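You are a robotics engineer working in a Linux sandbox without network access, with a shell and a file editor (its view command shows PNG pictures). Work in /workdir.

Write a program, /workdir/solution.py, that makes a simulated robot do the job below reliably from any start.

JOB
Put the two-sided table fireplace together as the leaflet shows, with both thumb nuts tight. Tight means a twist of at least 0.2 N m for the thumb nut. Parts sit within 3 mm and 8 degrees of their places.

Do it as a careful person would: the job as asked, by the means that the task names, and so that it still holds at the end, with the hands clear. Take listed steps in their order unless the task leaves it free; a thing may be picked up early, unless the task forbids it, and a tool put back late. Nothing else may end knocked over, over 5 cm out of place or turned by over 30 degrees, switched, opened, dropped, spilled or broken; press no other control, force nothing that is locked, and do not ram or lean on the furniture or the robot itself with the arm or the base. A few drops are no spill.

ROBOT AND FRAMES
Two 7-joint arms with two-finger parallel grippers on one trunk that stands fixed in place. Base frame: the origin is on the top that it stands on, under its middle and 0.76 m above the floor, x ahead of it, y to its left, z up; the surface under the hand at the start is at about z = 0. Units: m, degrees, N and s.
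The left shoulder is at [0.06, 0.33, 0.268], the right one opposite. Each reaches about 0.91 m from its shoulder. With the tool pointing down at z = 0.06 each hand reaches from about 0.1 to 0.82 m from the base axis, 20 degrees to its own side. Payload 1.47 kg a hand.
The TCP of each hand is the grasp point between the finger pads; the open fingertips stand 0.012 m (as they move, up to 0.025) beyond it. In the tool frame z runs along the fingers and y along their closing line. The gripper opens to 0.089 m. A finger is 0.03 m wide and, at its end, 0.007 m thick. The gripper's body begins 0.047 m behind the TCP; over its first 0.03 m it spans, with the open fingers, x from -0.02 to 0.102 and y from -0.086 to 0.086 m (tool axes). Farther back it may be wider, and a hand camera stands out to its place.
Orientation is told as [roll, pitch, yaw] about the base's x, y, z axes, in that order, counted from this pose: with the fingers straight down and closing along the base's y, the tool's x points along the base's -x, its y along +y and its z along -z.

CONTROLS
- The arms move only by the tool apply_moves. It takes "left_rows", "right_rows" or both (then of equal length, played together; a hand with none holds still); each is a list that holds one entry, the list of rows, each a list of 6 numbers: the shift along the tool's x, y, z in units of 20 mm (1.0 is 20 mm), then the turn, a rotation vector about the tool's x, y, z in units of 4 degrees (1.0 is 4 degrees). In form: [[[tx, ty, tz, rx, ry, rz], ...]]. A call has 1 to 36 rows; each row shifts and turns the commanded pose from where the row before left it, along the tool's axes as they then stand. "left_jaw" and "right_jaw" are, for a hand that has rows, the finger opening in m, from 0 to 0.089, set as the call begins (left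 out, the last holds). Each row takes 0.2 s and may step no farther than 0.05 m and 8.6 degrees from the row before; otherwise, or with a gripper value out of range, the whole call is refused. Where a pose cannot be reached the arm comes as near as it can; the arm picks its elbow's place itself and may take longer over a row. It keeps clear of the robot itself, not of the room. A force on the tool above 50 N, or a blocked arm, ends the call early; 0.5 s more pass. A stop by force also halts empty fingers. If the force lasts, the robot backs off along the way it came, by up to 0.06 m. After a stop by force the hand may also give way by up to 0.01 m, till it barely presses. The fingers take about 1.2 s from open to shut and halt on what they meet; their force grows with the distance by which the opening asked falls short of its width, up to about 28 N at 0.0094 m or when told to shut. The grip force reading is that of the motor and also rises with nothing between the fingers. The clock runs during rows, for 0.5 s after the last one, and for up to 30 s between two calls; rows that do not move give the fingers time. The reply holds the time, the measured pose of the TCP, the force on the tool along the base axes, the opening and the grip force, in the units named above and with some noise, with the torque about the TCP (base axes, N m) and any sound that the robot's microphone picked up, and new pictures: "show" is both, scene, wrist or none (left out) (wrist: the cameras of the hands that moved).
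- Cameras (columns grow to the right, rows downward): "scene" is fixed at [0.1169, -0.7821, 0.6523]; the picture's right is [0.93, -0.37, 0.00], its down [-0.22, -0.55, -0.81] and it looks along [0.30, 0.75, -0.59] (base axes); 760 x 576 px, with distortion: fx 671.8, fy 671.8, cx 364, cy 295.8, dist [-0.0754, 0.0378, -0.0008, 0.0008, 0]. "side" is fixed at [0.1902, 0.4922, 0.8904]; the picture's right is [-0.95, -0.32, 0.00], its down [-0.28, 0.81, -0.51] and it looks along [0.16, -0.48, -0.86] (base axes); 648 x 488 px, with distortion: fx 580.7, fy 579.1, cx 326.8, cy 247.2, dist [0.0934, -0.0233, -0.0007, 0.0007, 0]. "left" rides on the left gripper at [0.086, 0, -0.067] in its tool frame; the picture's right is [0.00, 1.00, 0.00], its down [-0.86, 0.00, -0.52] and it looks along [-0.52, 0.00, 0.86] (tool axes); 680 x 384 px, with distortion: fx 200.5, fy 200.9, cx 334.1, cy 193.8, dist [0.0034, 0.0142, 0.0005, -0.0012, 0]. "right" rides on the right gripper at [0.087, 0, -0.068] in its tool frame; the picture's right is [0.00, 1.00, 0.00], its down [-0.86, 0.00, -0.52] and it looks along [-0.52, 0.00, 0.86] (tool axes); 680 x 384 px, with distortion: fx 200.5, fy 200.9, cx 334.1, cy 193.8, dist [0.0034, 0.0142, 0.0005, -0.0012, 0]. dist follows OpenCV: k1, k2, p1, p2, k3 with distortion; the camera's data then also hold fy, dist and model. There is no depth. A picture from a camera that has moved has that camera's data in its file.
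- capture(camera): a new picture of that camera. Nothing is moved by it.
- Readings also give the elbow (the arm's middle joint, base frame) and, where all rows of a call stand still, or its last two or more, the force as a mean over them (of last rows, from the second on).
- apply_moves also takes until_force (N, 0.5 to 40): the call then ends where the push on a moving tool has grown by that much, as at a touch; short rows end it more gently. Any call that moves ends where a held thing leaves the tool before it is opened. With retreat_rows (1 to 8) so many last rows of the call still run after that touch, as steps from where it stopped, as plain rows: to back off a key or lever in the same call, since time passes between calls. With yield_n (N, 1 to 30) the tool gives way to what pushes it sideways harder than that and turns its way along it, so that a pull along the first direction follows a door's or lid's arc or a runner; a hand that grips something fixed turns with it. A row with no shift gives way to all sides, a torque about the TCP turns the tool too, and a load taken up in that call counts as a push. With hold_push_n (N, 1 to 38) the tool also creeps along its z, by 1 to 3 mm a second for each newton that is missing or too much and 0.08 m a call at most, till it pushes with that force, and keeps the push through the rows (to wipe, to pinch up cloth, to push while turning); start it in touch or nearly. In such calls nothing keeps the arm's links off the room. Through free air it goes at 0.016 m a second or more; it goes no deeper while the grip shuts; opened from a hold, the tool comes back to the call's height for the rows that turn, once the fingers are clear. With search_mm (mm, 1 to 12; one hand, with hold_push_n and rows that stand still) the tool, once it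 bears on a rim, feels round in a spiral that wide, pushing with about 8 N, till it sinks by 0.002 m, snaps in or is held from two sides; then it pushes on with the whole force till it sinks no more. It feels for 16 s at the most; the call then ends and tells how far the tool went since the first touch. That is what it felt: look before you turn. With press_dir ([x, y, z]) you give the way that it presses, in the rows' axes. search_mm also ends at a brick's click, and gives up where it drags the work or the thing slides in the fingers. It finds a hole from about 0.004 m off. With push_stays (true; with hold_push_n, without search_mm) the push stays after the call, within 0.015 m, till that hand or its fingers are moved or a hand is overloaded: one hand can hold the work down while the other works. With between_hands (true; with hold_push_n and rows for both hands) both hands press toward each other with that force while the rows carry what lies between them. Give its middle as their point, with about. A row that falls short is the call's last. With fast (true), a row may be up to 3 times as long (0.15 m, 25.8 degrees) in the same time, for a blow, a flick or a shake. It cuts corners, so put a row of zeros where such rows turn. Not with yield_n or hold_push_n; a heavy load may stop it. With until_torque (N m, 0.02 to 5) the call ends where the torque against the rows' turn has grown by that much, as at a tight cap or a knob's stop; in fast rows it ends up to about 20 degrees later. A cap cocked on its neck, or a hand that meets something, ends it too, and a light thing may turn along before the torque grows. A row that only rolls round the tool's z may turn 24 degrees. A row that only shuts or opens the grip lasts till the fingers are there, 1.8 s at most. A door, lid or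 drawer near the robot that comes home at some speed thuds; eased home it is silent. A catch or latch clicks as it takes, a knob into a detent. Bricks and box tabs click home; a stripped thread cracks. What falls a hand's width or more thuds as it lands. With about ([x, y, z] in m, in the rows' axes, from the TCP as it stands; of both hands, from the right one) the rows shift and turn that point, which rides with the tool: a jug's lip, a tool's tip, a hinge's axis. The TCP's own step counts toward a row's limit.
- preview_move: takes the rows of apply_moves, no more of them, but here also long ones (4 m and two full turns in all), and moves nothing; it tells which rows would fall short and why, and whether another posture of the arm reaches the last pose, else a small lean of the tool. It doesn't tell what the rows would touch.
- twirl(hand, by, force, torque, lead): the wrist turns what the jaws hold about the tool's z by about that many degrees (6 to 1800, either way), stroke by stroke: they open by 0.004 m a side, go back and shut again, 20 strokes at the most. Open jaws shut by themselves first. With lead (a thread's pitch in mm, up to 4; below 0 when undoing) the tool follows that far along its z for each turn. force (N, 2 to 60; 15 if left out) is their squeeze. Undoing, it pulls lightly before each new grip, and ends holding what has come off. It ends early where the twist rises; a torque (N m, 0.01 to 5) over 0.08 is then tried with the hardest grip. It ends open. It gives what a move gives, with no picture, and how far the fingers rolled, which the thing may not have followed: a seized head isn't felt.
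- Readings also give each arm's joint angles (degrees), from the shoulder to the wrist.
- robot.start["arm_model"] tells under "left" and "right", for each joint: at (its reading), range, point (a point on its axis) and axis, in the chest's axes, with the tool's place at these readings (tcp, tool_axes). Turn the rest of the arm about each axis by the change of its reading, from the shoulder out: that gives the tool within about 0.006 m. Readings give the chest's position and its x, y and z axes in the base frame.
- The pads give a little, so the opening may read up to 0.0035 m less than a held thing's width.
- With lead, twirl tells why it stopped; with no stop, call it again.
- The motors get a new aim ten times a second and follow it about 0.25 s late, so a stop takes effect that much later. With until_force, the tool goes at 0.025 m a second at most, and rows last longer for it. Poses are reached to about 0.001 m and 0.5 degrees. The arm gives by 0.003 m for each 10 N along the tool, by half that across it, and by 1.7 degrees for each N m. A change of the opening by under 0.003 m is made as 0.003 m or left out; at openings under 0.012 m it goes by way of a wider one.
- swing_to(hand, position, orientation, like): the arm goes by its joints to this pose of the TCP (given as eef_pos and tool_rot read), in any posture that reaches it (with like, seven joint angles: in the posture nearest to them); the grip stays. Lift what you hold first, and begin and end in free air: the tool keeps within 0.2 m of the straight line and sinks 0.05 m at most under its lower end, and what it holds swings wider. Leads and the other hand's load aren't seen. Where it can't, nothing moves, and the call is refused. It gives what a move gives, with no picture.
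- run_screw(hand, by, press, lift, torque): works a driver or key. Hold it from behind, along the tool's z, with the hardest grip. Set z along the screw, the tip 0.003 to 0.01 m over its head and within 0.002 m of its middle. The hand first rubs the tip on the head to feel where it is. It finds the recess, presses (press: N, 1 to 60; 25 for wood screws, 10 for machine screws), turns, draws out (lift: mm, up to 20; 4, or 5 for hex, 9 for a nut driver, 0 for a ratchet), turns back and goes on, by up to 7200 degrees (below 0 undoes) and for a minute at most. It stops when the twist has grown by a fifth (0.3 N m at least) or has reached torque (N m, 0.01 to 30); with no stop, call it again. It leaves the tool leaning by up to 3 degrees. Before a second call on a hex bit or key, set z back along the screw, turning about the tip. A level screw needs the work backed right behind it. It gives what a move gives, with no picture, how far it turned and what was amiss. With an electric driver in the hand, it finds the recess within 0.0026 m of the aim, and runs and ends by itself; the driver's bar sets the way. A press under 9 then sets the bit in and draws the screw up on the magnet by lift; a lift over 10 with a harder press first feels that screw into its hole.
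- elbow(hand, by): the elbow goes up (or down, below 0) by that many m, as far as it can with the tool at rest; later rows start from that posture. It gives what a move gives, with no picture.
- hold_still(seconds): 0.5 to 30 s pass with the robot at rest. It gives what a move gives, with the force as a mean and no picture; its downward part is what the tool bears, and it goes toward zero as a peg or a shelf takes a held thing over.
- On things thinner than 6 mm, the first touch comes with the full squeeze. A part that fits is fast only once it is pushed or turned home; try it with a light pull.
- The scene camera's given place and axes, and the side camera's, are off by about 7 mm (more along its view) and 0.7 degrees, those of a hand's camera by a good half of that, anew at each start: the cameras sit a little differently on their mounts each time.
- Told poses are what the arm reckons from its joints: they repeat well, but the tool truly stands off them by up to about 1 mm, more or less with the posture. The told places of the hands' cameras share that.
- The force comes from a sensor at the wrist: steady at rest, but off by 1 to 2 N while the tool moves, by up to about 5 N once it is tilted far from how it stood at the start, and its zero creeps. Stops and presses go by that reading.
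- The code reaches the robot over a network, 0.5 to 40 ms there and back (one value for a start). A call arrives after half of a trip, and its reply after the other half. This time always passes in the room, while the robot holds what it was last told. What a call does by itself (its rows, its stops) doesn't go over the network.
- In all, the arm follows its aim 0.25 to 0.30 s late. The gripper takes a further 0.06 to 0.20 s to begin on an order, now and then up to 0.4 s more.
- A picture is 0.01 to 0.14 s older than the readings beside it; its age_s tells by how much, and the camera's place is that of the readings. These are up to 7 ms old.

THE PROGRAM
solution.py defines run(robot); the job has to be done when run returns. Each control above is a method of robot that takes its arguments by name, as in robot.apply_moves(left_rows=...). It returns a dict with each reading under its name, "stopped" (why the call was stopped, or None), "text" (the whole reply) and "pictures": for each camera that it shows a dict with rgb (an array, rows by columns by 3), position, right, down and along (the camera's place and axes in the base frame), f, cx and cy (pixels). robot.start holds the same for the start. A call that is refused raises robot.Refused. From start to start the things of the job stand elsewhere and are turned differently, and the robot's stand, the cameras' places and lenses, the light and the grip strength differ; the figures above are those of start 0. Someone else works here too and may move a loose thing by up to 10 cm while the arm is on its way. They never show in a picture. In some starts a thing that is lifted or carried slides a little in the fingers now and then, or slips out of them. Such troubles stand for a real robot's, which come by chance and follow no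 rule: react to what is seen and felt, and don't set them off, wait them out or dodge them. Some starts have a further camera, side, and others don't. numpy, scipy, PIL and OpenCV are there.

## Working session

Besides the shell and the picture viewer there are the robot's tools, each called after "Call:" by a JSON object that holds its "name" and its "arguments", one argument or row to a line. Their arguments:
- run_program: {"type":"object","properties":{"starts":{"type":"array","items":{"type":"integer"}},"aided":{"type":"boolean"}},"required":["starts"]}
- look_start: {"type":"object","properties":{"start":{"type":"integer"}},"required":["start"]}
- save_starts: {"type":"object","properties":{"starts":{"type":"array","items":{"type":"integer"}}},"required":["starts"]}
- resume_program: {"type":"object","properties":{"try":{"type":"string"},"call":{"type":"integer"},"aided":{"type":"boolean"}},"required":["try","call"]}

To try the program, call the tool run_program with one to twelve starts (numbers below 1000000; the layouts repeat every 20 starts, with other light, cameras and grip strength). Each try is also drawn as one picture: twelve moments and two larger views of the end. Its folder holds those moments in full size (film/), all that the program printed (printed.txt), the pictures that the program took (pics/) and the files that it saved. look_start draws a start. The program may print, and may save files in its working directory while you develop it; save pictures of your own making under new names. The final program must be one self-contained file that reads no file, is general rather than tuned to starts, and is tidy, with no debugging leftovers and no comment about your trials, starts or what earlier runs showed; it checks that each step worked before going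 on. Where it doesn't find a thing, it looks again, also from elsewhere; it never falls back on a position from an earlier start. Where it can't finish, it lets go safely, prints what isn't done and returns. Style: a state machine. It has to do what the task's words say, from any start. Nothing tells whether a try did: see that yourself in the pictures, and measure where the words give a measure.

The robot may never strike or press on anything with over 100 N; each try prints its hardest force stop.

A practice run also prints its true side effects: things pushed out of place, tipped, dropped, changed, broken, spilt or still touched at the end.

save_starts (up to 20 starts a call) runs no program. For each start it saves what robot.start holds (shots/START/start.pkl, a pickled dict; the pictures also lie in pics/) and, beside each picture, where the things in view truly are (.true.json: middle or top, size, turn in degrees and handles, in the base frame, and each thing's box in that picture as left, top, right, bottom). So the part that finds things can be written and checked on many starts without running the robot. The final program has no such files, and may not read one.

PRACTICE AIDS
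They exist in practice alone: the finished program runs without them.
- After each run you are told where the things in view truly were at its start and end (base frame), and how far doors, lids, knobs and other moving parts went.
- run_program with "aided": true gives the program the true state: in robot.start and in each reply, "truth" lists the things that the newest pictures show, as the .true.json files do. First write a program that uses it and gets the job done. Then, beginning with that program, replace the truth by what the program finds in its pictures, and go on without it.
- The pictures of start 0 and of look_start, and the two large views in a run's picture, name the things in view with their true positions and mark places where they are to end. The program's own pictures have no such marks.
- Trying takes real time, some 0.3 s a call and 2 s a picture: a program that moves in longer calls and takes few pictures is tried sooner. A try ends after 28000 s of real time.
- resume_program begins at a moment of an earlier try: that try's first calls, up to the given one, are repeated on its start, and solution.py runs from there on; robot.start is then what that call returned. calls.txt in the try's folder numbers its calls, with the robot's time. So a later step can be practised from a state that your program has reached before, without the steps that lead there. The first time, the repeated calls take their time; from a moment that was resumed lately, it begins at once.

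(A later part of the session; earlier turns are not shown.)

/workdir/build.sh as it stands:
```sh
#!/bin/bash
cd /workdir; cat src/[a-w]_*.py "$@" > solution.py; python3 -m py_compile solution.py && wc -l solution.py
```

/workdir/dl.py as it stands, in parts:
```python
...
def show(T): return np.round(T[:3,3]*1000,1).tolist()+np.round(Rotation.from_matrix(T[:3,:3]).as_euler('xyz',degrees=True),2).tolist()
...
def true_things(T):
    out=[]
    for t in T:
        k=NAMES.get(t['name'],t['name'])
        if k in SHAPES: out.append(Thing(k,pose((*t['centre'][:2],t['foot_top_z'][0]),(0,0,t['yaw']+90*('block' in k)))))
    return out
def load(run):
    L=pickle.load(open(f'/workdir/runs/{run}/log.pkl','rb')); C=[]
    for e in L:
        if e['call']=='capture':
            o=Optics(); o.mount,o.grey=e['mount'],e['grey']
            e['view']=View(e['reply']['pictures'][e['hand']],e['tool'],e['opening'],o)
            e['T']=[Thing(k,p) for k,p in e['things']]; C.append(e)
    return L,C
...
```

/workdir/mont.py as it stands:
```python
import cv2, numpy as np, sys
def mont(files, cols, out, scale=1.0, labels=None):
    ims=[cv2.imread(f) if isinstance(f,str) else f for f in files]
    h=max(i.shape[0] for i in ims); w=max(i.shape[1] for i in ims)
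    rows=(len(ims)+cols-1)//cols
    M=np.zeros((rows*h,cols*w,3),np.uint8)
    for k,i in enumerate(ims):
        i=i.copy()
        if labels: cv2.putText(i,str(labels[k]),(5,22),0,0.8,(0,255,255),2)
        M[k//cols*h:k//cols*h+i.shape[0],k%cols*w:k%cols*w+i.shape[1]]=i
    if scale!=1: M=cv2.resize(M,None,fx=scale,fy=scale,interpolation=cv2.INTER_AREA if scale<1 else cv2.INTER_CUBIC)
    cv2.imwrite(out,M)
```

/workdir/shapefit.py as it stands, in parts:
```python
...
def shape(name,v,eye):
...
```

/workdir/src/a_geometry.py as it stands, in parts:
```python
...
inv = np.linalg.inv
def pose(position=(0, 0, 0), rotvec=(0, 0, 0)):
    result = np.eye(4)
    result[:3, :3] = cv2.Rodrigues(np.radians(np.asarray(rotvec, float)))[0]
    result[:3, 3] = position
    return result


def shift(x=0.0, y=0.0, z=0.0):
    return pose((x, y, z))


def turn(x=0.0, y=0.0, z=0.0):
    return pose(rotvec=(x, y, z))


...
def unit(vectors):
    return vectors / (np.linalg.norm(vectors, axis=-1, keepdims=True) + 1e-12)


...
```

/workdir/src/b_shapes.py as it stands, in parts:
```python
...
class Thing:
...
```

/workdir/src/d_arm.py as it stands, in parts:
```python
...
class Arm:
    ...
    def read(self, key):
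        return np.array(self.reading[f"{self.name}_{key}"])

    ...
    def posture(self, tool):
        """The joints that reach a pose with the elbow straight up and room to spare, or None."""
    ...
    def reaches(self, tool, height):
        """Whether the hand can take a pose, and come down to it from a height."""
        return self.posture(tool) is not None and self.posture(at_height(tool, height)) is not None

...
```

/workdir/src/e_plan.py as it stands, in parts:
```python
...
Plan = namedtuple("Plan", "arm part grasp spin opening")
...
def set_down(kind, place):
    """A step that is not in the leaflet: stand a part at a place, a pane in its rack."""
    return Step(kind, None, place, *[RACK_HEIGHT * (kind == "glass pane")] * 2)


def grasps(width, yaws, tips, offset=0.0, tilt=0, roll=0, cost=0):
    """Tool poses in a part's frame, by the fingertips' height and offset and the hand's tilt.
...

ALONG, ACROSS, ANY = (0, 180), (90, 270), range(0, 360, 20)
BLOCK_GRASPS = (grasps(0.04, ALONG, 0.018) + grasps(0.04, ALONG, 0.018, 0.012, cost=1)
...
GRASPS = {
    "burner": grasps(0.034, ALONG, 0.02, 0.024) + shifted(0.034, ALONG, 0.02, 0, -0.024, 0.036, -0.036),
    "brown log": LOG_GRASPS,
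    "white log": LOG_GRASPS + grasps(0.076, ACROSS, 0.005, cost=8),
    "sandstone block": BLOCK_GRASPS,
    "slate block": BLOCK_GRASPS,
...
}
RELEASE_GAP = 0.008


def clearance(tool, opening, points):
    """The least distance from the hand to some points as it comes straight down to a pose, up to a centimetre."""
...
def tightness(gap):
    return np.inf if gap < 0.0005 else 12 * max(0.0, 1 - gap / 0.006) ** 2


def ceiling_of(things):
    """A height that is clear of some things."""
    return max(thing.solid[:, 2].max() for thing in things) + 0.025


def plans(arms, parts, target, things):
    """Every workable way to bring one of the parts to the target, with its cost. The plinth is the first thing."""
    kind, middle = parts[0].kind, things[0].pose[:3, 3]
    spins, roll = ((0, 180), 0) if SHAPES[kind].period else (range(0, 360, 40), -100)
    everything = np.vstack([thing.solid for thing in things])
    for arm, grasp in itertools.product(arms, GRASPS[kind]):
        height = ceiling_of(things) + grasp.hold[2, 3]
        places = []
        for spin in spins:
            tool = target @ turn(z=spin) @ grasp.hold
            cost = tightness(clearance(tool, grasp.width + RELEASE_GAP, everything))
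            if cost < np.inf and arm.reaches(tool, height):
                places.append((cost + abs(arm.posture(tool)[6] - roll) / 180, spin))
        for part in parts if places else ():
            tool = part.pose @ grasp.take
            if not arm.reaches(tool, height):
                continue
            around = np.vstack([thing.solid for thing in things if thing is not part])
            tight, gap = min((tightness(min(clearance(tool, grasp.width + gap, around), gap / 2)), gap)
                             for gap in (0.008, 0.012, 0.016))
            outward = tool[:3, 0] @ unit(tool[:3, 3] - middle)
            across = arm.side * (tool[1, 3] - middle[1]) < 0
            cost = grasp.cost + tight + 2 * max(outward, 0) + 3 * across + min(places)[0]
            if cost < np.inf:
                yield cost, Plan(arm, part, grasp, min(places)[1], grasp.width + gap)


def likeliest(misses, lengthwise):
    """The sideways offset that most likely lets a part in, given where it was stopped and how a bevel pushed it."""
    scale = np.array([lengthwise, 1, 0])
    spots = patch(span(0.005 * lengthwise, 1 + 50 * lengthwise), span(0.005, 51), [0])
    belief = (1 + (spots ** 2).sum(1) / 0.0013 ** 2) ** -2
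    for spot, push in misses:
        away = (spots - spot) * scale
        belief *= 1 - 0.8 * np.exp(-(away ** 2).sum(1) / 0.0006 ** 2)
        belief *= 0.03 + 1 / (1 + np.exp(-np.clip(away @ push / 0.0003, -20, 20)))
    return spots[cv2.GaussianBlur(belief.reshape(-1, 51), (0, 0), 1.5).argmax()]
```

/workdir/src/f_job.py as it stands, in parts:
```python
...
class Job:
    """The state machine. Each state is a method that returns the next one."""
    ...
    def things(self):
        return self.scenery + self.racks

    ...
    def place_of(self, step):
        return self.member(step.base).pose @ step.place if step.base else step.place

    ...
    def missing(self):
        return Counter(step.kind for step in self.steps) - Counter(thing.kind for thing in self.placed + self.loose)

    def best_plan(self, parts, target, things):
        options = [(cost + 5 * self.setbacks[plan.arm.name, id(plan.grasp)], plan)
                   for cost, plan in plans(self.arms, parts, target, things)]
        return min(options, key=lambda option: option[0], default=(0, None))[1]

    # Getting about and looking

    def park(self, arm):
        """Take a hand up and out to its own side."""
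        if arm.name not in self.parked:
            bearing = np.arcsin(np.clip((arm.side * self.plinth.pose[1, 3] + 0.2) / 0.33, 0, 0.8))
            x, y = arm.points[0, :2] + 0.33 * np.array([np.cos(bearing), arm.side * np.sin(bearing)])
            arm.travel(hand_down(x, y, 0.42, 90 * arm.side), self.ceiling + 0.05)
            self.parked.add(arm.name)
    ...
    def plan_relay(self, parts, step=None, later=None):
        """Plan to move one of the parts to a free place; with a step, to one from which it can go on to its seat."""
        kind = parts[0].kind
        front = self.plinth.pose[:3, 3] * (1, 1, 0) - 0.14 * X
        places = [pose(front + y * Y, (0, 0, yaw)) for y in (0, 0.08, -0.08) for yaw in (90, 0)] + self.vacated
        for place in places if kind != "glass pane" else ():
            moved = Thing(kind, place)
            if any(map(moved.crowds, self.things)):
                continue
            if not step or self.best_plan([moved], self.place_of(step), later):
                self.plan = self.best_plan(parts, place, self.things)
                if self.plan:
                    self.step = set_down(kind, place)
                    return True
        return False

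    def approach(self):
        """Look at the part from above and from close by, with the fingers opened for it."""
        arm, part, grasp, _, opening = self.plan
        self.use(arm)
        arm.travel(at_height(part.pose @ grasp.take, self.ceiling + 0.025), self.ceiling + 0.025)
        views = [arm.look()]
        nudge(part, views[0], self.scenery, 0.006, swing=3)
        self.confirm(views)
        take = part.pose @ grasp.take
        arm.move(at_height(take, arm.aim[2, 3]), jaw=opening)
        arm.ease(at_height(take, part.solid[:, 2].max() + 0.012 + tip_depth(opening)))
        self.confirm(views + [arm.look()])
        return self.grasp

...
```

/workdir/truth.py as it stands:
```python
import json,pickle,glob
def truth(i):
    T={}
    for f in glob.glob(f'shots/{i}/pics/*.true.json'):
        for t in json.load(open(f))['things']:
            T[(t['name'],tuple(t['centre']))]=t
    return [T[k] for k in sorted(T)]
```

```bash
cd /workdir && cat src/c_vision.py
```

```text
# ---------------------------------------------------------------------------------------------
# Seeing
# ---------------------------------------------------------------------------------------------

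SURE = 0.42
CAMERA_MOUNT = shift(0.0865, 0, -0.068) @ turn(z=90) @ turn(x=-31.16)

Match = namedtuple("Match", "point pixel normal weight found")


class Optics:
    """What is learnt about a hand camera: its pose on the tool, and how it shows the grey plinth."""

    def __init__(self):
        self.mount, self.grey = CAMERA_MOUNT, np.full(3, 120.0)


class View:
    """One picture of a hand camera."""

    def __init__(self, picture, tool, opening, optics):
        self.tool, self.opening, self.optics = tool, opening, optics
        self.focal = np.array([picture["f"], picture.get("fy", picture["f"])])
        self.centre = np.array([picture["cx"], picture["cy"]])
        self.lens = np.asarray(picture.get("dist", np.zeros(5)), float)
        self.rgb = cv2.GaussianBlur(picture["rgb"].astype(np.float32), (0, 0), 0.6)
        self.size = np.array(self.rgb.shape[1::-1])
        self.slopes = [cv2.Scharr(self.rgb, -1, 1 - i, i, scale=1 / 32) for i in (0, 1)]

    @property
    def camera(self):
        return self.tool @ self.optics.mount

    def project(self, points):
        local = apply(inv(self.camera), points)
        depth = np.maximum(local[..., 2], 1e-3)
        x, y = np.clip(local[..., 0] / depth, -3, 3), np.clip(local[..., 1] / depth, -3, 3)
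        k1, k2, p1, p2, k3 = self.lens
        r = x * x + y * y
        scale = 1 + r * (k1 + r * (k2 + r * k3))
        bent = [x * scale + 2 * p1 * x * y + p2 * (r + 2 * x * x), y * scale + p1 * (r + 2 * y * y) + 2 * p2 * x * y]
        return np.stack(bent, -1) * self.focal + self.centre

    def clear(self, points, blockers=()):
        """Which points are in the picture, with neither the hand nor a blocker before them."""
        pixels = self.project(points)
        eye = self.camera[:3, 3]
        shown = ((pixels > 4) & (pixels < self.size - 5)).all(1)
        hand = hand_boxes(self.opening)
        solids = [(self.tool, grown(hand[hand[:, 0, 0] < 0], 0.0015))]
        solids += [(thing.pose, grown(thing.shape.boxes, 0.001)) for thing in blockers]
        lifted = points + 0.003 * unit(eye - points)
        for frame, boxes in solids:
            back = inv(frame)
            local, source = apply(back, lifted), apply(back, eye)
            behind = hidden_by(local, source, np.array([[boxes[:, 0].min(0), boxes[:, 1].max(0)]]))
            if behind.any():
                shown[behind] &= ~hidden_by(local[behind], source, boxes)
        return shown

    def colours(self, points):
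        return sample(self.rgb, self.project(points)[None])[0]

    def likeness(self, shape, colours):
        """How well colours suit a shape, from 0 to 1."""
        tone = np.log((colours + 1) / self.optics.grey)
        values = np.stack([tone.mean(-1), tone[..., 0] - tone[..., 2]], -1)
        excess = np.maximum(np.maximum(shape.colour[:, 0] - values, values - shape.colour[:, 1]), 0)
        return np.exp(-((excess / (0.2, 0.06)) ** 2).sum(-1))

    def edges(self, thing, others):
        """The visible edges of a thing: points, their pixels, image directions, dark sides and weights."""
        edges = thing.shape.edges(apply(inv(thing.pose), self.camera[:3, 3]))
        shown = self.clear(apply(thing.pose, edges.point), [other for other in others if other is not thing])
        shown |= thing.kind == "fingers"
        point, tangent, dark, length = (field[shown] for field in edges)
        pixel = self.project(apply(thing.pose, point))
        along = (self.project(apply(thing.pose, point + 1e-4 * tangent)) - pixel) / 1e-4
        normal = unit(along)[:, ::-1] * (1, -1)
        side = np.sign(((self.project(apply(thing.pose, point + 1e-4 * dark)) - pixel) * normal).sum(1))
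        return point, pixel, normal, side, length * np.linalg.norm(along, axis=1)

    def contrast(self, pixels, normal, side):
        """How clear an edge lies at pixels (edge points by tries by 2), from 0 to 1, and its raw slope."""
        tangent = normal[:, None, ::-1] * (1, -1)
        du, dv = (sum(sample(s, pixels + k * tangent) for k in (-1, 0, 1)) / 3 for s in self.slopes)
        nu, nv = normal[:, 0, None, None], normal[:, 1, None, None]
        across, along = du * nu + dv * nv, dv * nu - du * nv
        slope = np.sqrt((across ** 2).mean(2))
        strength = np.maximum(slope ** 2 - 2 * (along ** 2).mean(2), 0)
        strength *= across.sum(2) * side[:, None] <= 0
        floor = 0.8 + 0.012 * sample(self.rgb, pixels).mean(2)
        return strength / (strength + floor ** 2), slope

    def match(self, thing, others, reach):
        """For each visible edge point, the nearest clear edge of the picture within reach (pixels)."""
        point, pixel, normal, side, weight = self.edges(thing, others)
        if not len(point):
            return Match(point, pixel, normal, weight, weight)
        steps = np.arange(-np.ceil(reach) - 1, np.ceil(reach) + 1.1, 0.5)
        clear, slope = self.contrast(pixel[:, None] + normal[:, None] * steps[:, None], normal, side)
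        peak = (slope[:, 2:-2] > slope[:, 1:-3]) & (slope[:, 2:-2] >= slope[:, 3:-1])
        worth = peak * clear[:, 2:-2] * slope[:, 2:-2] ** 0.3 * np.exp(-(steps[2:-2] / reach) ** 2)
        rows, best = np.arange(len(point)), worth.argmax(1) + 2
        before, top, after = (slope[rows, best + k] for k in (-2, 0, 2))
        offset = steps[best] + np.clip(0.5 * (before - after) / np.minimum(before - 2 * top + after, -1e-6), -0.5, 0.5)
        found = clear[rows, best] * (worth.max(1) > 0)
        return Match(point, pixel + normal * offset[:, None], normal, weight, found)

    def misses(self, thing, match):
        return ((self.project(apply(thing.pose, match.point)) - match.pixel) * match.normal).sum(1)


def sample(image, pixels):
    pixels = pixels.astype(np.float32)
    return cv2.remap(image, pixels[..., 0], pixels[..., 1], cv2.INTER_LINEAR, borderMode=cv2.BORDER_REPLICATE)


def support(thing, views, others=()):
    """The share of a thing's visible edges that the pictures bear out, and their length in pixels."""
    borne = total = 0.0
    for view in views:
        match = view.match(thing, others, 1.5)
        borne += (match.weight * match.found * np.exp(-(view.misses(thing, match) / 1.2) ** 2)).sum()
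        total += match.weight.sum()
    return borne / (total + 10), total


def tint(thing, views, others=()):
    """How well the colour of a thing's visible surface suits its kind, from 0 to 1."""
    skin, marks = apply(thing.pose, thing.shape.skin), []
    for view in views:
        shown = view.clear(skin, [other for other in others if other is not thing])
        if shown.sum() > 3:
            marks.append(view.likeness(thing.shape, np.median(view.colours(skin[shown]), 0)))
    return np.mean(marks) if marks else 0.5


def merit(thing, views, others=()):
    """How surely the pictures show a thing at its pose, from 0 to 1."""
    return support(thing, views, others)[0] * (0.4 + 0.6 * tint(thing, views, others))


def linearise(view, thing, match, reach):
    """Weighted misses of a match, and their change with a step of the thing and of the camera."""
    points = apply(thing.pose, match.point)
    pixels = view.project(points)
    push = np.stack([((view.project(points + 1e-5 * axis) - pixels) * match.normal).sum(1) for axis in (X, Y, Z)], 1)
    push /= 1e-5
    miss = ((pixels - match.pixel) * match.normal).sum(1)
    weight = np.sqrt(match.weight * match.found / (1 + (miss / (0.3 * reach)) ** 2) ** 2)

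    def change(frame):
        moment = np.radians(np.cross(points - frame[:3, 3], push))
        return np.hstack([push @ frame[:3, :3], moment @ frame[:3, :3]]) * weight[:, None]

    return miss * weight, change(thing.pose), -change(view.camera)


def departure(start, frame):
    step = inv(start) @ frame
    return np.concatenate([step[:3, 3], rotvec_of(step)])


def fit(thing, views, others, slack, reaches=(3, 2, 1.5, 1.5), prior=None):
    """Move a thing onto its edges. The slack is how far it may leave the prior: x, y, z and turns."""
    prior = thing.pose if prior is None else prior
    stiffness = 1 / np.asarray(slack, float) ** 2
    for reach in reaches:
        matches = [(view, view.match(thing, others, reach)) for view in views]
        for _ in range(2):
            normal, right = np.diag(stiffness), stiffness * departure(prior, thing.pose)
            for view, match in matches:
                miss, change, _ = linearise(view, thing, match, reach)
                normal, right = normal + change.T @ change, right + change.T @ miss
            step = -np.linalg.solve(normal, right)
            thing.pose = thing.pose @ pose(step[:3], step[3:])


def nudge(thing, view, others, reach, depth=0.0, swing=0.0):
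    """Try a thing at small steps sideways, along the line of sight and in yaw; leave it where it fits best."""
    point, pixel, normal, side, weight = view.edges(thing, others)
    if len(point) < 10:
        return
    keep = slice(None, None, 1 + len(point) // 200)
    sight = apply(inv(thing.pose), view.camera[:3, 3]) - thing.shape.plane * Z
    fine = 1.2 * np.linalg.norm(sight) / view.focal[0]
    radius = np.linalg.norm(point[:, :2], axis=1).max()
    across, along, yaws = (span(half, 2 * min(int(np.ceil(half / step)), 8) + 1) for half, step in
                           ((reach, fine), (depth, fine * np.linalg.norm(sight) / radius), (swing, np.degrees(fine / radius))))
    offsets = patch(across, across, along) @ np.array([X, Y, unit(sight)])
    best = []
    for yaw in yaws:
        points = apply(turn(z=yaw), point[keep])[:, None] + offsets
        clear, slope = view.contrast(view.project(apply(thing.pose, points)), normal[keep], side[keep])
        marks = weight[keep] @ (clear * np.minimum(slope, 20) ** 0.3)
        best.append((marks.max(), yaw, *offsets[marks.argmax()]))
    _, yaw, *offset = max(best)
    thing.pose = thing.pose @ pose(offset, (0, 0, yaw))


LEVEL = (0.02, 0.02, 0.00002, 0.01, 0.01, 20)
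RESTING = (0.02, 0.02, 0.002, 0.01, 0.01, 20)
FREE = (0.02, 0.02, 0.01, 1.0, 1.0, 20)


def candidates(view, kind, floor, count):
    """Likely level poses of a kind of thing: its key edges, matched over a top view of the picture."""
    shape = SHAPES[kind]
    keys = shape.samples[shape.samples[:, 17] > 0]
    radius = np.linalg.norm(keys[:, :2], axis=1).max()
    cell = 0.003 if radius > 0.1 else 0.0015
    eye, height = view.camera[:3, 3], floor + shape.plane
    reach = 1.2 * (eye[2] - height)
    middle = eye[:2] + 0.35 * reach * unit(view.camera[:2, 2])
    xs, ys = (np.arange(c - reach, c + reach, cell) for c in middle)
    ground = np.stack([*np.meshgrid(xs, ys), np.full((len(ys), len(xs)), height)], -1)
    colours = sample(view.rgb, view.project(ground))
    top = np.log(colours + 25)
    coarse = ground[::4, ::4]
    shown = view.clear(coarse.reshape(-1, 3)).reshape(coarse.shape[:2]).astype(np.float32)
    shown = cv2.resize(shown, top.shape[1::-1], interpolation=cv2.INTER_NEAREST)
    dx, dy = (cv2.Scharr(top, -1, 1 - i, i, scale=1 / 32) for i in (0, 1))
    scale = shown / ((dx ** 2 + dy ** 2).mean(2) + 0.02 ** 2)
    maps = [(dx ** 2 - dy ** 2).mean(2) * scale, 2 * (dx * dy).mean(2) * scale]
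    maps += [-d.mean(2) * np.sqrt(scale) for d in (dx, dy)]
    maps = cv2.GaussianBlur(np.stack(maps, -1), (0, 0), 0.8)
    half = int(radius / cell) + 2
    suits = view.likeness(shape, cv2.GaussianBlur(colours, (0, 0), 1)).astype(np.float32)
    maps, suits = (cv2.copyMakeBorder(m, half, half, half, half, cv2.BORDER_CONSTANT) for m in (maps, suits))
    lengthwise = np.abs(keys[:, 3]) > 0.99
    weight = keys[:, 15] / np.sqrt(np.where(lengthwise, keys[lengthwise, 15].sum(), keys[~lengthwise, 15].sum()))
    yaws = np.arange(0, max(shape.period, 1), np.degrees(2.2 * cell / radius))
    scores = []
    for yaw in yaws:
        spin = turn(z=yaw)
        column, row = np.round(apply(spin, keys[:, :3])[:, :2] / cell).astype(int).T + half
        (tx, ty), dark = apply(spin, keys[:, 3:6])[:, :2].T, apply(spin, keys[:, 12:15])[:, :2]
        plain = ~dark.any(1)
        pattern = np.zeros((2 * half + 1, 2 * half + 1, 4), np.float32)
        values = np.column_stack([plain * (ty ** 2 - tx ** 2), plain * -2 * tx * ty, dark])
        np.add.at(pattern, (row, column), values * weight[:, None] / weight.sum())
        column, row = np.round(apply(spin, shape.skin)[:, :2] / cell).astype(int).T + half
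        skin = np.zeros(pattern.shape[:2], np.float32)
        np.add.at(skin, (row, column), 1 / len(row))
        painted = cv2.matchTemplate(suits, skin, cv2.TM_CCORR)
        scores.append(cv2.matchTemplate(maps, pattern, cv2.TM_CCORR) * (0.2 + 0.8 * painted ** 2))
    best, which = np.max(scores, 0), np.argmax(scores, 0)
    rows, columns = np.nonzero((best >= cv2.dilate(best, np.ones((13, 13)))) & (best > 0.12))
    order = np.argsort(-best[rows, columns])[:count]
    return [pose((xs[c], ys[r], floor), (0, 0, yaws[which[r, c]])) for r, c in zip(rows[order], columns[order])]


def guesses(kind, views, others, count, hints):
    """Things of a kind that some pictures of one place may show, each with the pictures."""
    found = []
    for frame in hints + [frame for view in views for frame in candidates(view, kind, TRAY_FLOOR, count)]:
        thing = Thing(kind, frame)
        if not any(distance(frame, other.pose) < 0.003 for other, _ in found):
            fit(thing, views, others, RESTING, (4, 3, 2, 1.5))
            found.append((thing, views))
    return found


def pick_out(found, wanted, others):
    """The best guesses that do not overlap, up to the wanted number of each kind."""
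    chosen, wanted = [], Counter(wanted)
    while True:
        known = others + chosen
        found = [(thing, views) for thing, views in found
                 if wanted[thing.kind] and not any(thing.overlaps(other) for other in known)]
        marks = [merit(thing, views, known) for thing, views in found]
        if not marks or max(marks) < SURE:
            return chosen
        best, views = found[np.argmax(marks)]
        fit(best, views, known, RESTING)
        chosen.append(best)
        wanted[best.kind] -= 1
        found = [guess for guess, mark in zip(found, marks) if mark > SURE / 2 and guess[0] is not best]


def spot_plinth(view, frames):
    """The best fit of the plinth to one picture from some rough poses, with its support."""
    fits = []
    for frame in frames:
        seen = Thing("plinth", frame)
        nudge(seen, view, (), 0.005, 0.018, 1.5)
        fit(seen, [view], (), FREE, (3, 3, 2, 2, 1.5))
        fits.append((support(seen, [view])[0], seen))
    return max(fits, key=lambda guess: guess[0], default=(0, None))


def calibrate(views, plinth):
    """Find a camera's optics, and the plinth, from several pictures of the plinth and the open fingers."""
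    optics = views[0].optics
    slack = np.concatenate([(0.02, 0.02, 0.001, 0.1, 0.1, 20), [0.01] * 3, [1] * 3] + [[0.0002] * 3 + [0.04] * 3] * len(views))
    for stage in range(4):
        matches = []
        for view in views:
            frames = [plinth.pose] if stage else candidates(view, "plinth", 0, 3)
            frames = [f @ turn(z=180 * (f[:3, 0] @ plinth.pose[:3, 0] < 0)) for f in frames]
            mark, seen = spot_plinth(view, frames)
            if mark < 0.55:
                return False
            fingers = Thing("fingers", view.tool)
            matches.append((view.match(seen, (), 1.5), fingers, view.match(fingers, (), 5 - stage)))
            if not stage:
                plinth.pose = upright(seen.pose, 0)
        for width in (60, 20, 6, 3, 2):
            normal, right = np.diag(1 / slack ** 2), np.zeros(len(slack))
            right[:6] = departure(upright(plinth.pose, 0), plinth.pose) / slack[:6] ** 2
            for i, (view, (match, fingers, outline)) in enumerate(zip(views, matches)):
                miss, by_thing, by_camera = linearise(view, plinth, match, width)
                change = np.zeros((len(miss), len(slack)))
                change[:, :6], change[:, 6:12], change[:, 12 + 6 * i:18 + 6 * i] = by_thing, by_camera, by_camera
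                normal, right = normal + change.T @ change, right + change.T @ miss
                if stage:
                    miss, _, by_camera = linearise(view, fingers, outline, width)
                    normal[6:12, 6:12] += by_camera.T @ by_camera
                    right[6:12] += by_camera.T @ miss
            step = -np.linalg.solve(normal, right)
            plinth.pose = plinth.pose @ pose(step[:3], step[3:6])
            optics.mount = optics.mount @ pose(step[6:9], step[9:12])
    plinth.pose = upright(plinth.pose, 0)
    optics.grey = np.median(np.vstack([view.colours(apply(plinth.pose, plinth.shape.skin)) for view in views]), 0)
    return min(support(plinth, [view])[0] for view in views) > 0.55
```

```bash
cd /workdir && python3 - <<'EOF'
import re
p='src/e_plan.py'; s=open(p).read()
a=s.index('def plans(arms'); b=s.index('def likeliest')
s=s[:a]+'''def takings(arms, parts, choices, things):
    """Every workable way to take one of the parts, with its cost. The plinth is the first thing."""
    middle, ceiling = things[0].pose[:3, 3], ceiling_of(things)
    for part in parts:
        around = np.vstack([thing.solid for thing in things if thing is not part])
        for arm, grasp in itertools.product(arms, choices):
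            tool = part.pose @ grasp.take
            if not arm.reaches(tool, ceiling + grasp.hold[2, 3]):
                continue
            tight, gap = min((tightness(min(clearance(tool, grasp.width + gap, around), gap / 2)), gap)
                             for gap in (0.008, 0.012, 0.016))
            outward = tool[:3, 0] @ unit(tool[:3, 3] - middle)
            across = arm.side * (tool[1, 3] - middle[1]) < 0
            if tight < np.inf:
                yield grasp.cost + tight + 2 * max(outward, 0) + 3 * across, Plan(arm, part, grasp, 0, grasp.width + gap)


def cheapest(options, target, things):
    """Of some ways to take a part, the one that best brings it to the target, or None."""
    everything, ceiling = np.vstack([thing.solid for thing in things]), ceiling_of(things)
    least, best = np.inf, None
    for cost, plan in sorted(options, key=lambda option: option[0]):
        arm, part, grasp = plan[:3]
        spins, roll = ((0, 180), 0) if part.shape.period else (range(0, 360, 40), -100)
        for spin in spins if cost < least else ():
            tool = target @ turn(z=spin) @ grasp.hold
            if arm.reaches(tool, ceiling + grasp.hold[2, 3]):
                tight = tightness(clearance(tool, grasp.width + RELEASE_GAP, everything))
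                total = cost + tight + abs(arm.posture(tool)[6] - roll) / 180
                if total < least:
                    least, best = total, plan._replace(spin=spin)
    return best


'''+s[b:]
s=s.replace('''RELEASE_GAP = 0.008
''','''# Grasps that only serve to get a part out of a tight spot.
LEANING = {"thumb nut": [grasp for tilt in (15, -15) for grasp in grasps(0.026, ANY, 0.008, tilt=tilt, cost=4)]}
RELEASE_GAP = 0.008
''')
open(p,'w').write(s)
p='src/f_job.py'; s=open(p).read()
a=s.index('    def best_plan'); b=s.index('    # Getting about')
s=s[:a]+'''    def options(self, parts, things, further=()):
        """The ways to take one of the parts; those that have led to setbacks cost more."""
        return [(cost + 5 * self.setbacks[plan.arm.name, id(plan.grasp)], plan)
                for cost, plan in takings(self.arms, parts, [*GRASPS[parts[0].kind], *further], things)]

    def best_plan(self, parts, target, things):
        return cheapest(self.options(parts, things), target, things)

'''+s[b:]
old=s[s.index('        kind = parts[0].kind\n        front'):s.index('    def approach')]
new='''        kind = parts[0].kind
        options = self.options(parts, self.things, LEANING.get(kind, ()))
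        front = self.plinth.pose[:3, 3] * (1, 1, 0) - 0.14 * X
        places = [pose(front + y * Y, (0, 0, yaw)) for y in (0, 0.08, -0.08) for yaw in (90, 0)] + self.vacated
        for place in places if options and kind != "glass pane" else ():
            moved = Thing(kind, place)
            plan = None if any(map(moved.crowds, self.things)) else cheapest(options, place, self.things)
            if plan and (not step or self.best_plan([moved], self.place_of(step), later)):
                self.plan, self.step = plan, set_down(kind, place)
                return True
        return False

'''
s=s.replace(old,new)
open(p,'w').write(s)
EOF
(timeout 560 python3 t7.py 1 0 10 > /tmp/a.txt 2>&1 &  timeout 560 python3 t7.py 2 10 20 > /tmp/b.txt 2>&1; wait); cat /tmp/a.txt /tmp/b.txt
```

```text
0: l0 l0 r0 l2 l2 l0 l0 l1 l2 r0 r0 r0 r0 r0  22
1: l7 l0 l0 l2 l2 l0 l0 l0 r0 r0 r0 r0 r2 l0  14
2: l0 l0 r0 l2 l2 l2 l0 l0 r0 r0 r0 r0 r0 r2  16
3: l7 l0 r0 l2 l2 l0 l0 l0 l0 r0 r0 r0 r0 r0  17
4: l0 l0 r1 l2 l2 l2 l2 l0 r2 r0 r0 NONE(hood [[259.8, -409.0]]) r2 l0  16
5: NONE(burner [[412.6, 160.0]]) l0 r0 l2 l2 l0 l0 l1 l0 r0 r0 r0 r0 r0  15
6: l7 l0 r2 l2 l2 l0 r0 l1 l0 r0 r0 r0 r0 l0  18
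7: l0 l0 l0 l2 l2 l0 r0 l0 r0 r0 r0 r0 r0 r0  17
8: l0 l0 r1 l2 l2 l0 l0 l0 l2 r0 r0 r0 r0 r2  18
9: l0 l0 r1 l2 l2 r0 l0 l0 r2 r0 r0 r0 r0 l0  17
10: l0 l0 r0 l2 l2 l0 l2 l0 r2 r0 r0 r0 r0 r0  15
11: l0 l0 r0[R thumb] NONE(white log [[323.0, -311.5]]) l2 l2 l0 l0 l0 l1 r0 r0 r0 l0 r0  19
12: l0 l0 r0 l2 l2 l0 l0 l0 l0 r0 r0 r0 r0 r0  17
13: l0 l0 r0 l2 l2 r0 r5 l0 r1 r0 r0 r0 r0 r0  17
14: l0 l0 r0 l2 l2 l0 l2 l0 r2 r0 r0 r0 r0 l2  17
15: l0 l0 r1 l2 l2 r0 l2 l0 l2 r0 r0 r0 l0 r4[R thumb] r0  30
16: l1[R sands] l0 l0 r0 r2 l2 l0 l0 l0 l0 r0 r0 r0 r0 r2  20
17: l0 l0 l7 l2 l2 l2 l2 l1 r1 r0 r0 r0 r0 r2  17
18: l0 l0 r0 l2 l2 l0 l1 l0 l0 r0 r0 r0 r0 r2  17
19: l0 l0 r1 l2 l2 l0 l0 l0 r1 r0 r0 r0 r0 r2  17
```

```bash
cd /workdir && python3 - <<'EOF'
p='src/e_plan.py'; s=open(p).read()
a=s.index('# Grasps that only serve'); b=s.index('RELEASE_GAP = ')
s=s[:a]+'''RELAY_GRASPS = {
    "burner": leaning(0.034, ALONG, 0.02, 0, 0.03, -0.03),
    "brown log": leaning(0.02, ALONG, 0.007, 0, 0.03, -0.03),
    "white log": leaning(0.02, ALONG, 0.007, 0, 0.025, -0.025) + leaning(0.076, ACROSS, 0.007, 0),
    "sandstone block": leaning(0.04, ALONG, 0.02, 0) + leaning(0.056, ACROSS, 0.02, 0),
    "slate block": leaning(0.04, ALONG, 0.02, 0) + leaning(0.056, ACROSS, 0.02, 0),
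    "hood": leaning(0.036, ALONG + ACROSS, 0.034, 0),
    "thumb nut": leaning(0.026, range(0, 360, 30), 0.008, 0),
}
'''+s[b:]
s=s.replace('''ALONG, ACROSS, ANY =''','''def leaning(width, yaws, tips, *offsets):
    """Grasps that only serve to move a part from where an upright hand cannot get at it."""
    return [grasp for offset in offsets for tilt, roll in ((15, 0), (-15, 0), (0, 8), (0, -8))
            for grasp in grasps(width, yaws, tips, offset, tilt, roll, cost=8)]


ALONG, ACROSS, ANY =''')
open(p,'w').write(s)
p='src/f_job.py'; s=open(p).read()
s=s.replace("LEANING.get(kind, ())","RELAY_GRASPS.get(kind, ())")
open(p,'w').write(s)
EOF
(timeout 560 python3 t7.py 1 0 10 > /tmp/a.txt 2>&1 &  timeout 560 python3 t7.py 2 10 20 > /tmp/b.txt 2>&1; wait); grep -h -E "NONE|\[R" /tmp/a.txt /tmp/b.txt; wc -l /tmp/a.txt /tmp/b.txt
```

```text
0: l0 l0 r0 l2 l2 l0 l0 l1 l2 r0 r0 r0 r0 NONE(thumb nut [[365.0, -213.0]])  36
4: l0 l0 r1 l2 l2 l2 l2 l0 r2 r0 r0 r8[R hood] r0 r2 l0  22
5: l8[R burne] l0 l0 r0 l2 l2 l0 l0 l1 l0 r0 r0 r0 r0 r0  19
11: l0 l0 l8[R white] l0 l2 l2 l0 l0 l0 l1 r0 r0 r0 r0 r0  19
12: l0 l0 r0 l2 l2 l0 l0 l0 l0 r0 r0 r0 r0 r8[R thumb] l0  21
15: l8[R burne] l0 l0 r0 l2 l2 r0 l0 l0 r1 r0 r0 r0 r2 l0  22
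19: l0 l0 l0 l2 l2 l0 l2 l0 r1 r0 r0 r8[R hood] r0 l0 NONE(thumb nut [[317.8, -186.8]])  28
  10 /tmp/a.txt
  10 /tmp/b.txt
  20 total
```

```bash
cd /workdir && cat > t25.py <<'EOF'
exec(open('dl.py').read())
from truth import truth
PL=pickle.load(open('v/plinths.pkl','rb'))
class R: pass
for s,xy in ((0,(.365,-.213)),(19,(.3178,-.1868))):
    R.start=pickle.load(open(f'shots/{s}/start.pkl','rb')); j=Job(R); j.plinth=Thing('plinth',PL[s])
    T=[t for t in true_things(truth(s)) if t.kind!='plinth']; j.racks=[Thing('rack',t.pose) for t in T if t.kind=='glass pane']
    for st in j.steps[:13]: j.placed.append(Thing(st.kind,j.place_of(st)))
    nut=Thing('thumb nut',shift(*xy,.005)); j.loose=[nut]
    print(s,'plinth',show(j.plinth.pose),'nut in plinth frame',show(inv(j.plinth.pose)@nut.pose)[:2],'racks',[show(r.pose) for r in j.racks],[t['centre'] for t in truth(s) if 'tray' in t['name']])
    print(' gaps',[(t.kind,round(1000*nut.gap(t),1)) for t in j.things if t is not nut and nut.gap(t)<.05])
    print(' options',len(j.options([nut],j.things)),len(j.options([nut],j.things,RELAY_GRASPS['thumb nut'])))
EOF
python3 t25.py
```

```text
0 plinth [420.0, -35.0, 0.0, 0.0, 0.0, -90.0] nut in plinth frame [178.0, -55.0] racks [[464.0, -253.0, 5.0, 0.0, 0.0, -1.0], [464.0, -211.0, 5.0, 0.0, 0.0, -1.0]] []
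 gaps [('plinth', np.float64(39.0)), ('rack', np.float64(15.5)), ('rack', np.float64(9.8))]
 options 3 8
19 plinth [370.0, -35.0, 0.0, 0.0, 0.0, -90.0] nut in plinth frame [151.8, -52.2] racks [[415.0, -257.0, 5.0, 0.0, 0.0, 0.0], [415.0, -215.0, 5.0, 0.0, 0.0, 0.0]] []
 gaps [('plinth', np.float64(12.8)), ('sandstone block', np.float64(31.2)), ('rack', np.float64(44.0)), ('rack', np.float64(8.3))]
 options 0 0
```

```bash
cd /workdir && ./build.sh x_rec.py x_run.py && cat x_run.py lg.py && df -h /workdir | tail -1 && du -sh runs
```

```text
1596 solution.py
def run(robot): drive(robot,Job)
# compact log listing: lg.py run from to
import pickle,sys,numpy as np
np.set_printoptions(precision=1,suppress=True,linewidth=200)
L=pickle.load(open(f'runs/{sys.argv[1]}/log.pkl','rb')); a,b=int(sys.argv[2]),int(sys.argv[3])
for e in L:
    if not a<=e['n']<=b: continue
    if e['call']=='note':
        if e['note'][0]!='state': print('   note',e['note'])
        continue
    A,r=e['args'],e['reply']; h=A.get('hand') or A.get('camera') or ('left' if 'left_rows' in A else 'right')
    if e['call']=='capture': print(e['n'],e['state'][:7],'capture',h[0]); continue
    rows=np.array(A[h+'_rows'][0]) if h+'_rows' in A else None
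    print(e['n'],e['state'][:7],e['call'][:5],h[0],'' if rows is None else f'{len(rows)}r {rows[:,:3].sum(0)*20}',f"uf{A['until_force']}" if 'until_force' in A else '',np.array(r[h+'_eef_pos'])*1e3,np.array(r[h+'_tool_rot']),'F',np.array(r[h+'_ft_force']),'w',round(r[h+'_grip_width']*1e3,1),e['off']*1e3 if 'off' in e else '',(r['stopped'] or '').split(': ')[-1][:30])
/dev/vda        252G  2.6G   79G   4% /
976M	runs
```

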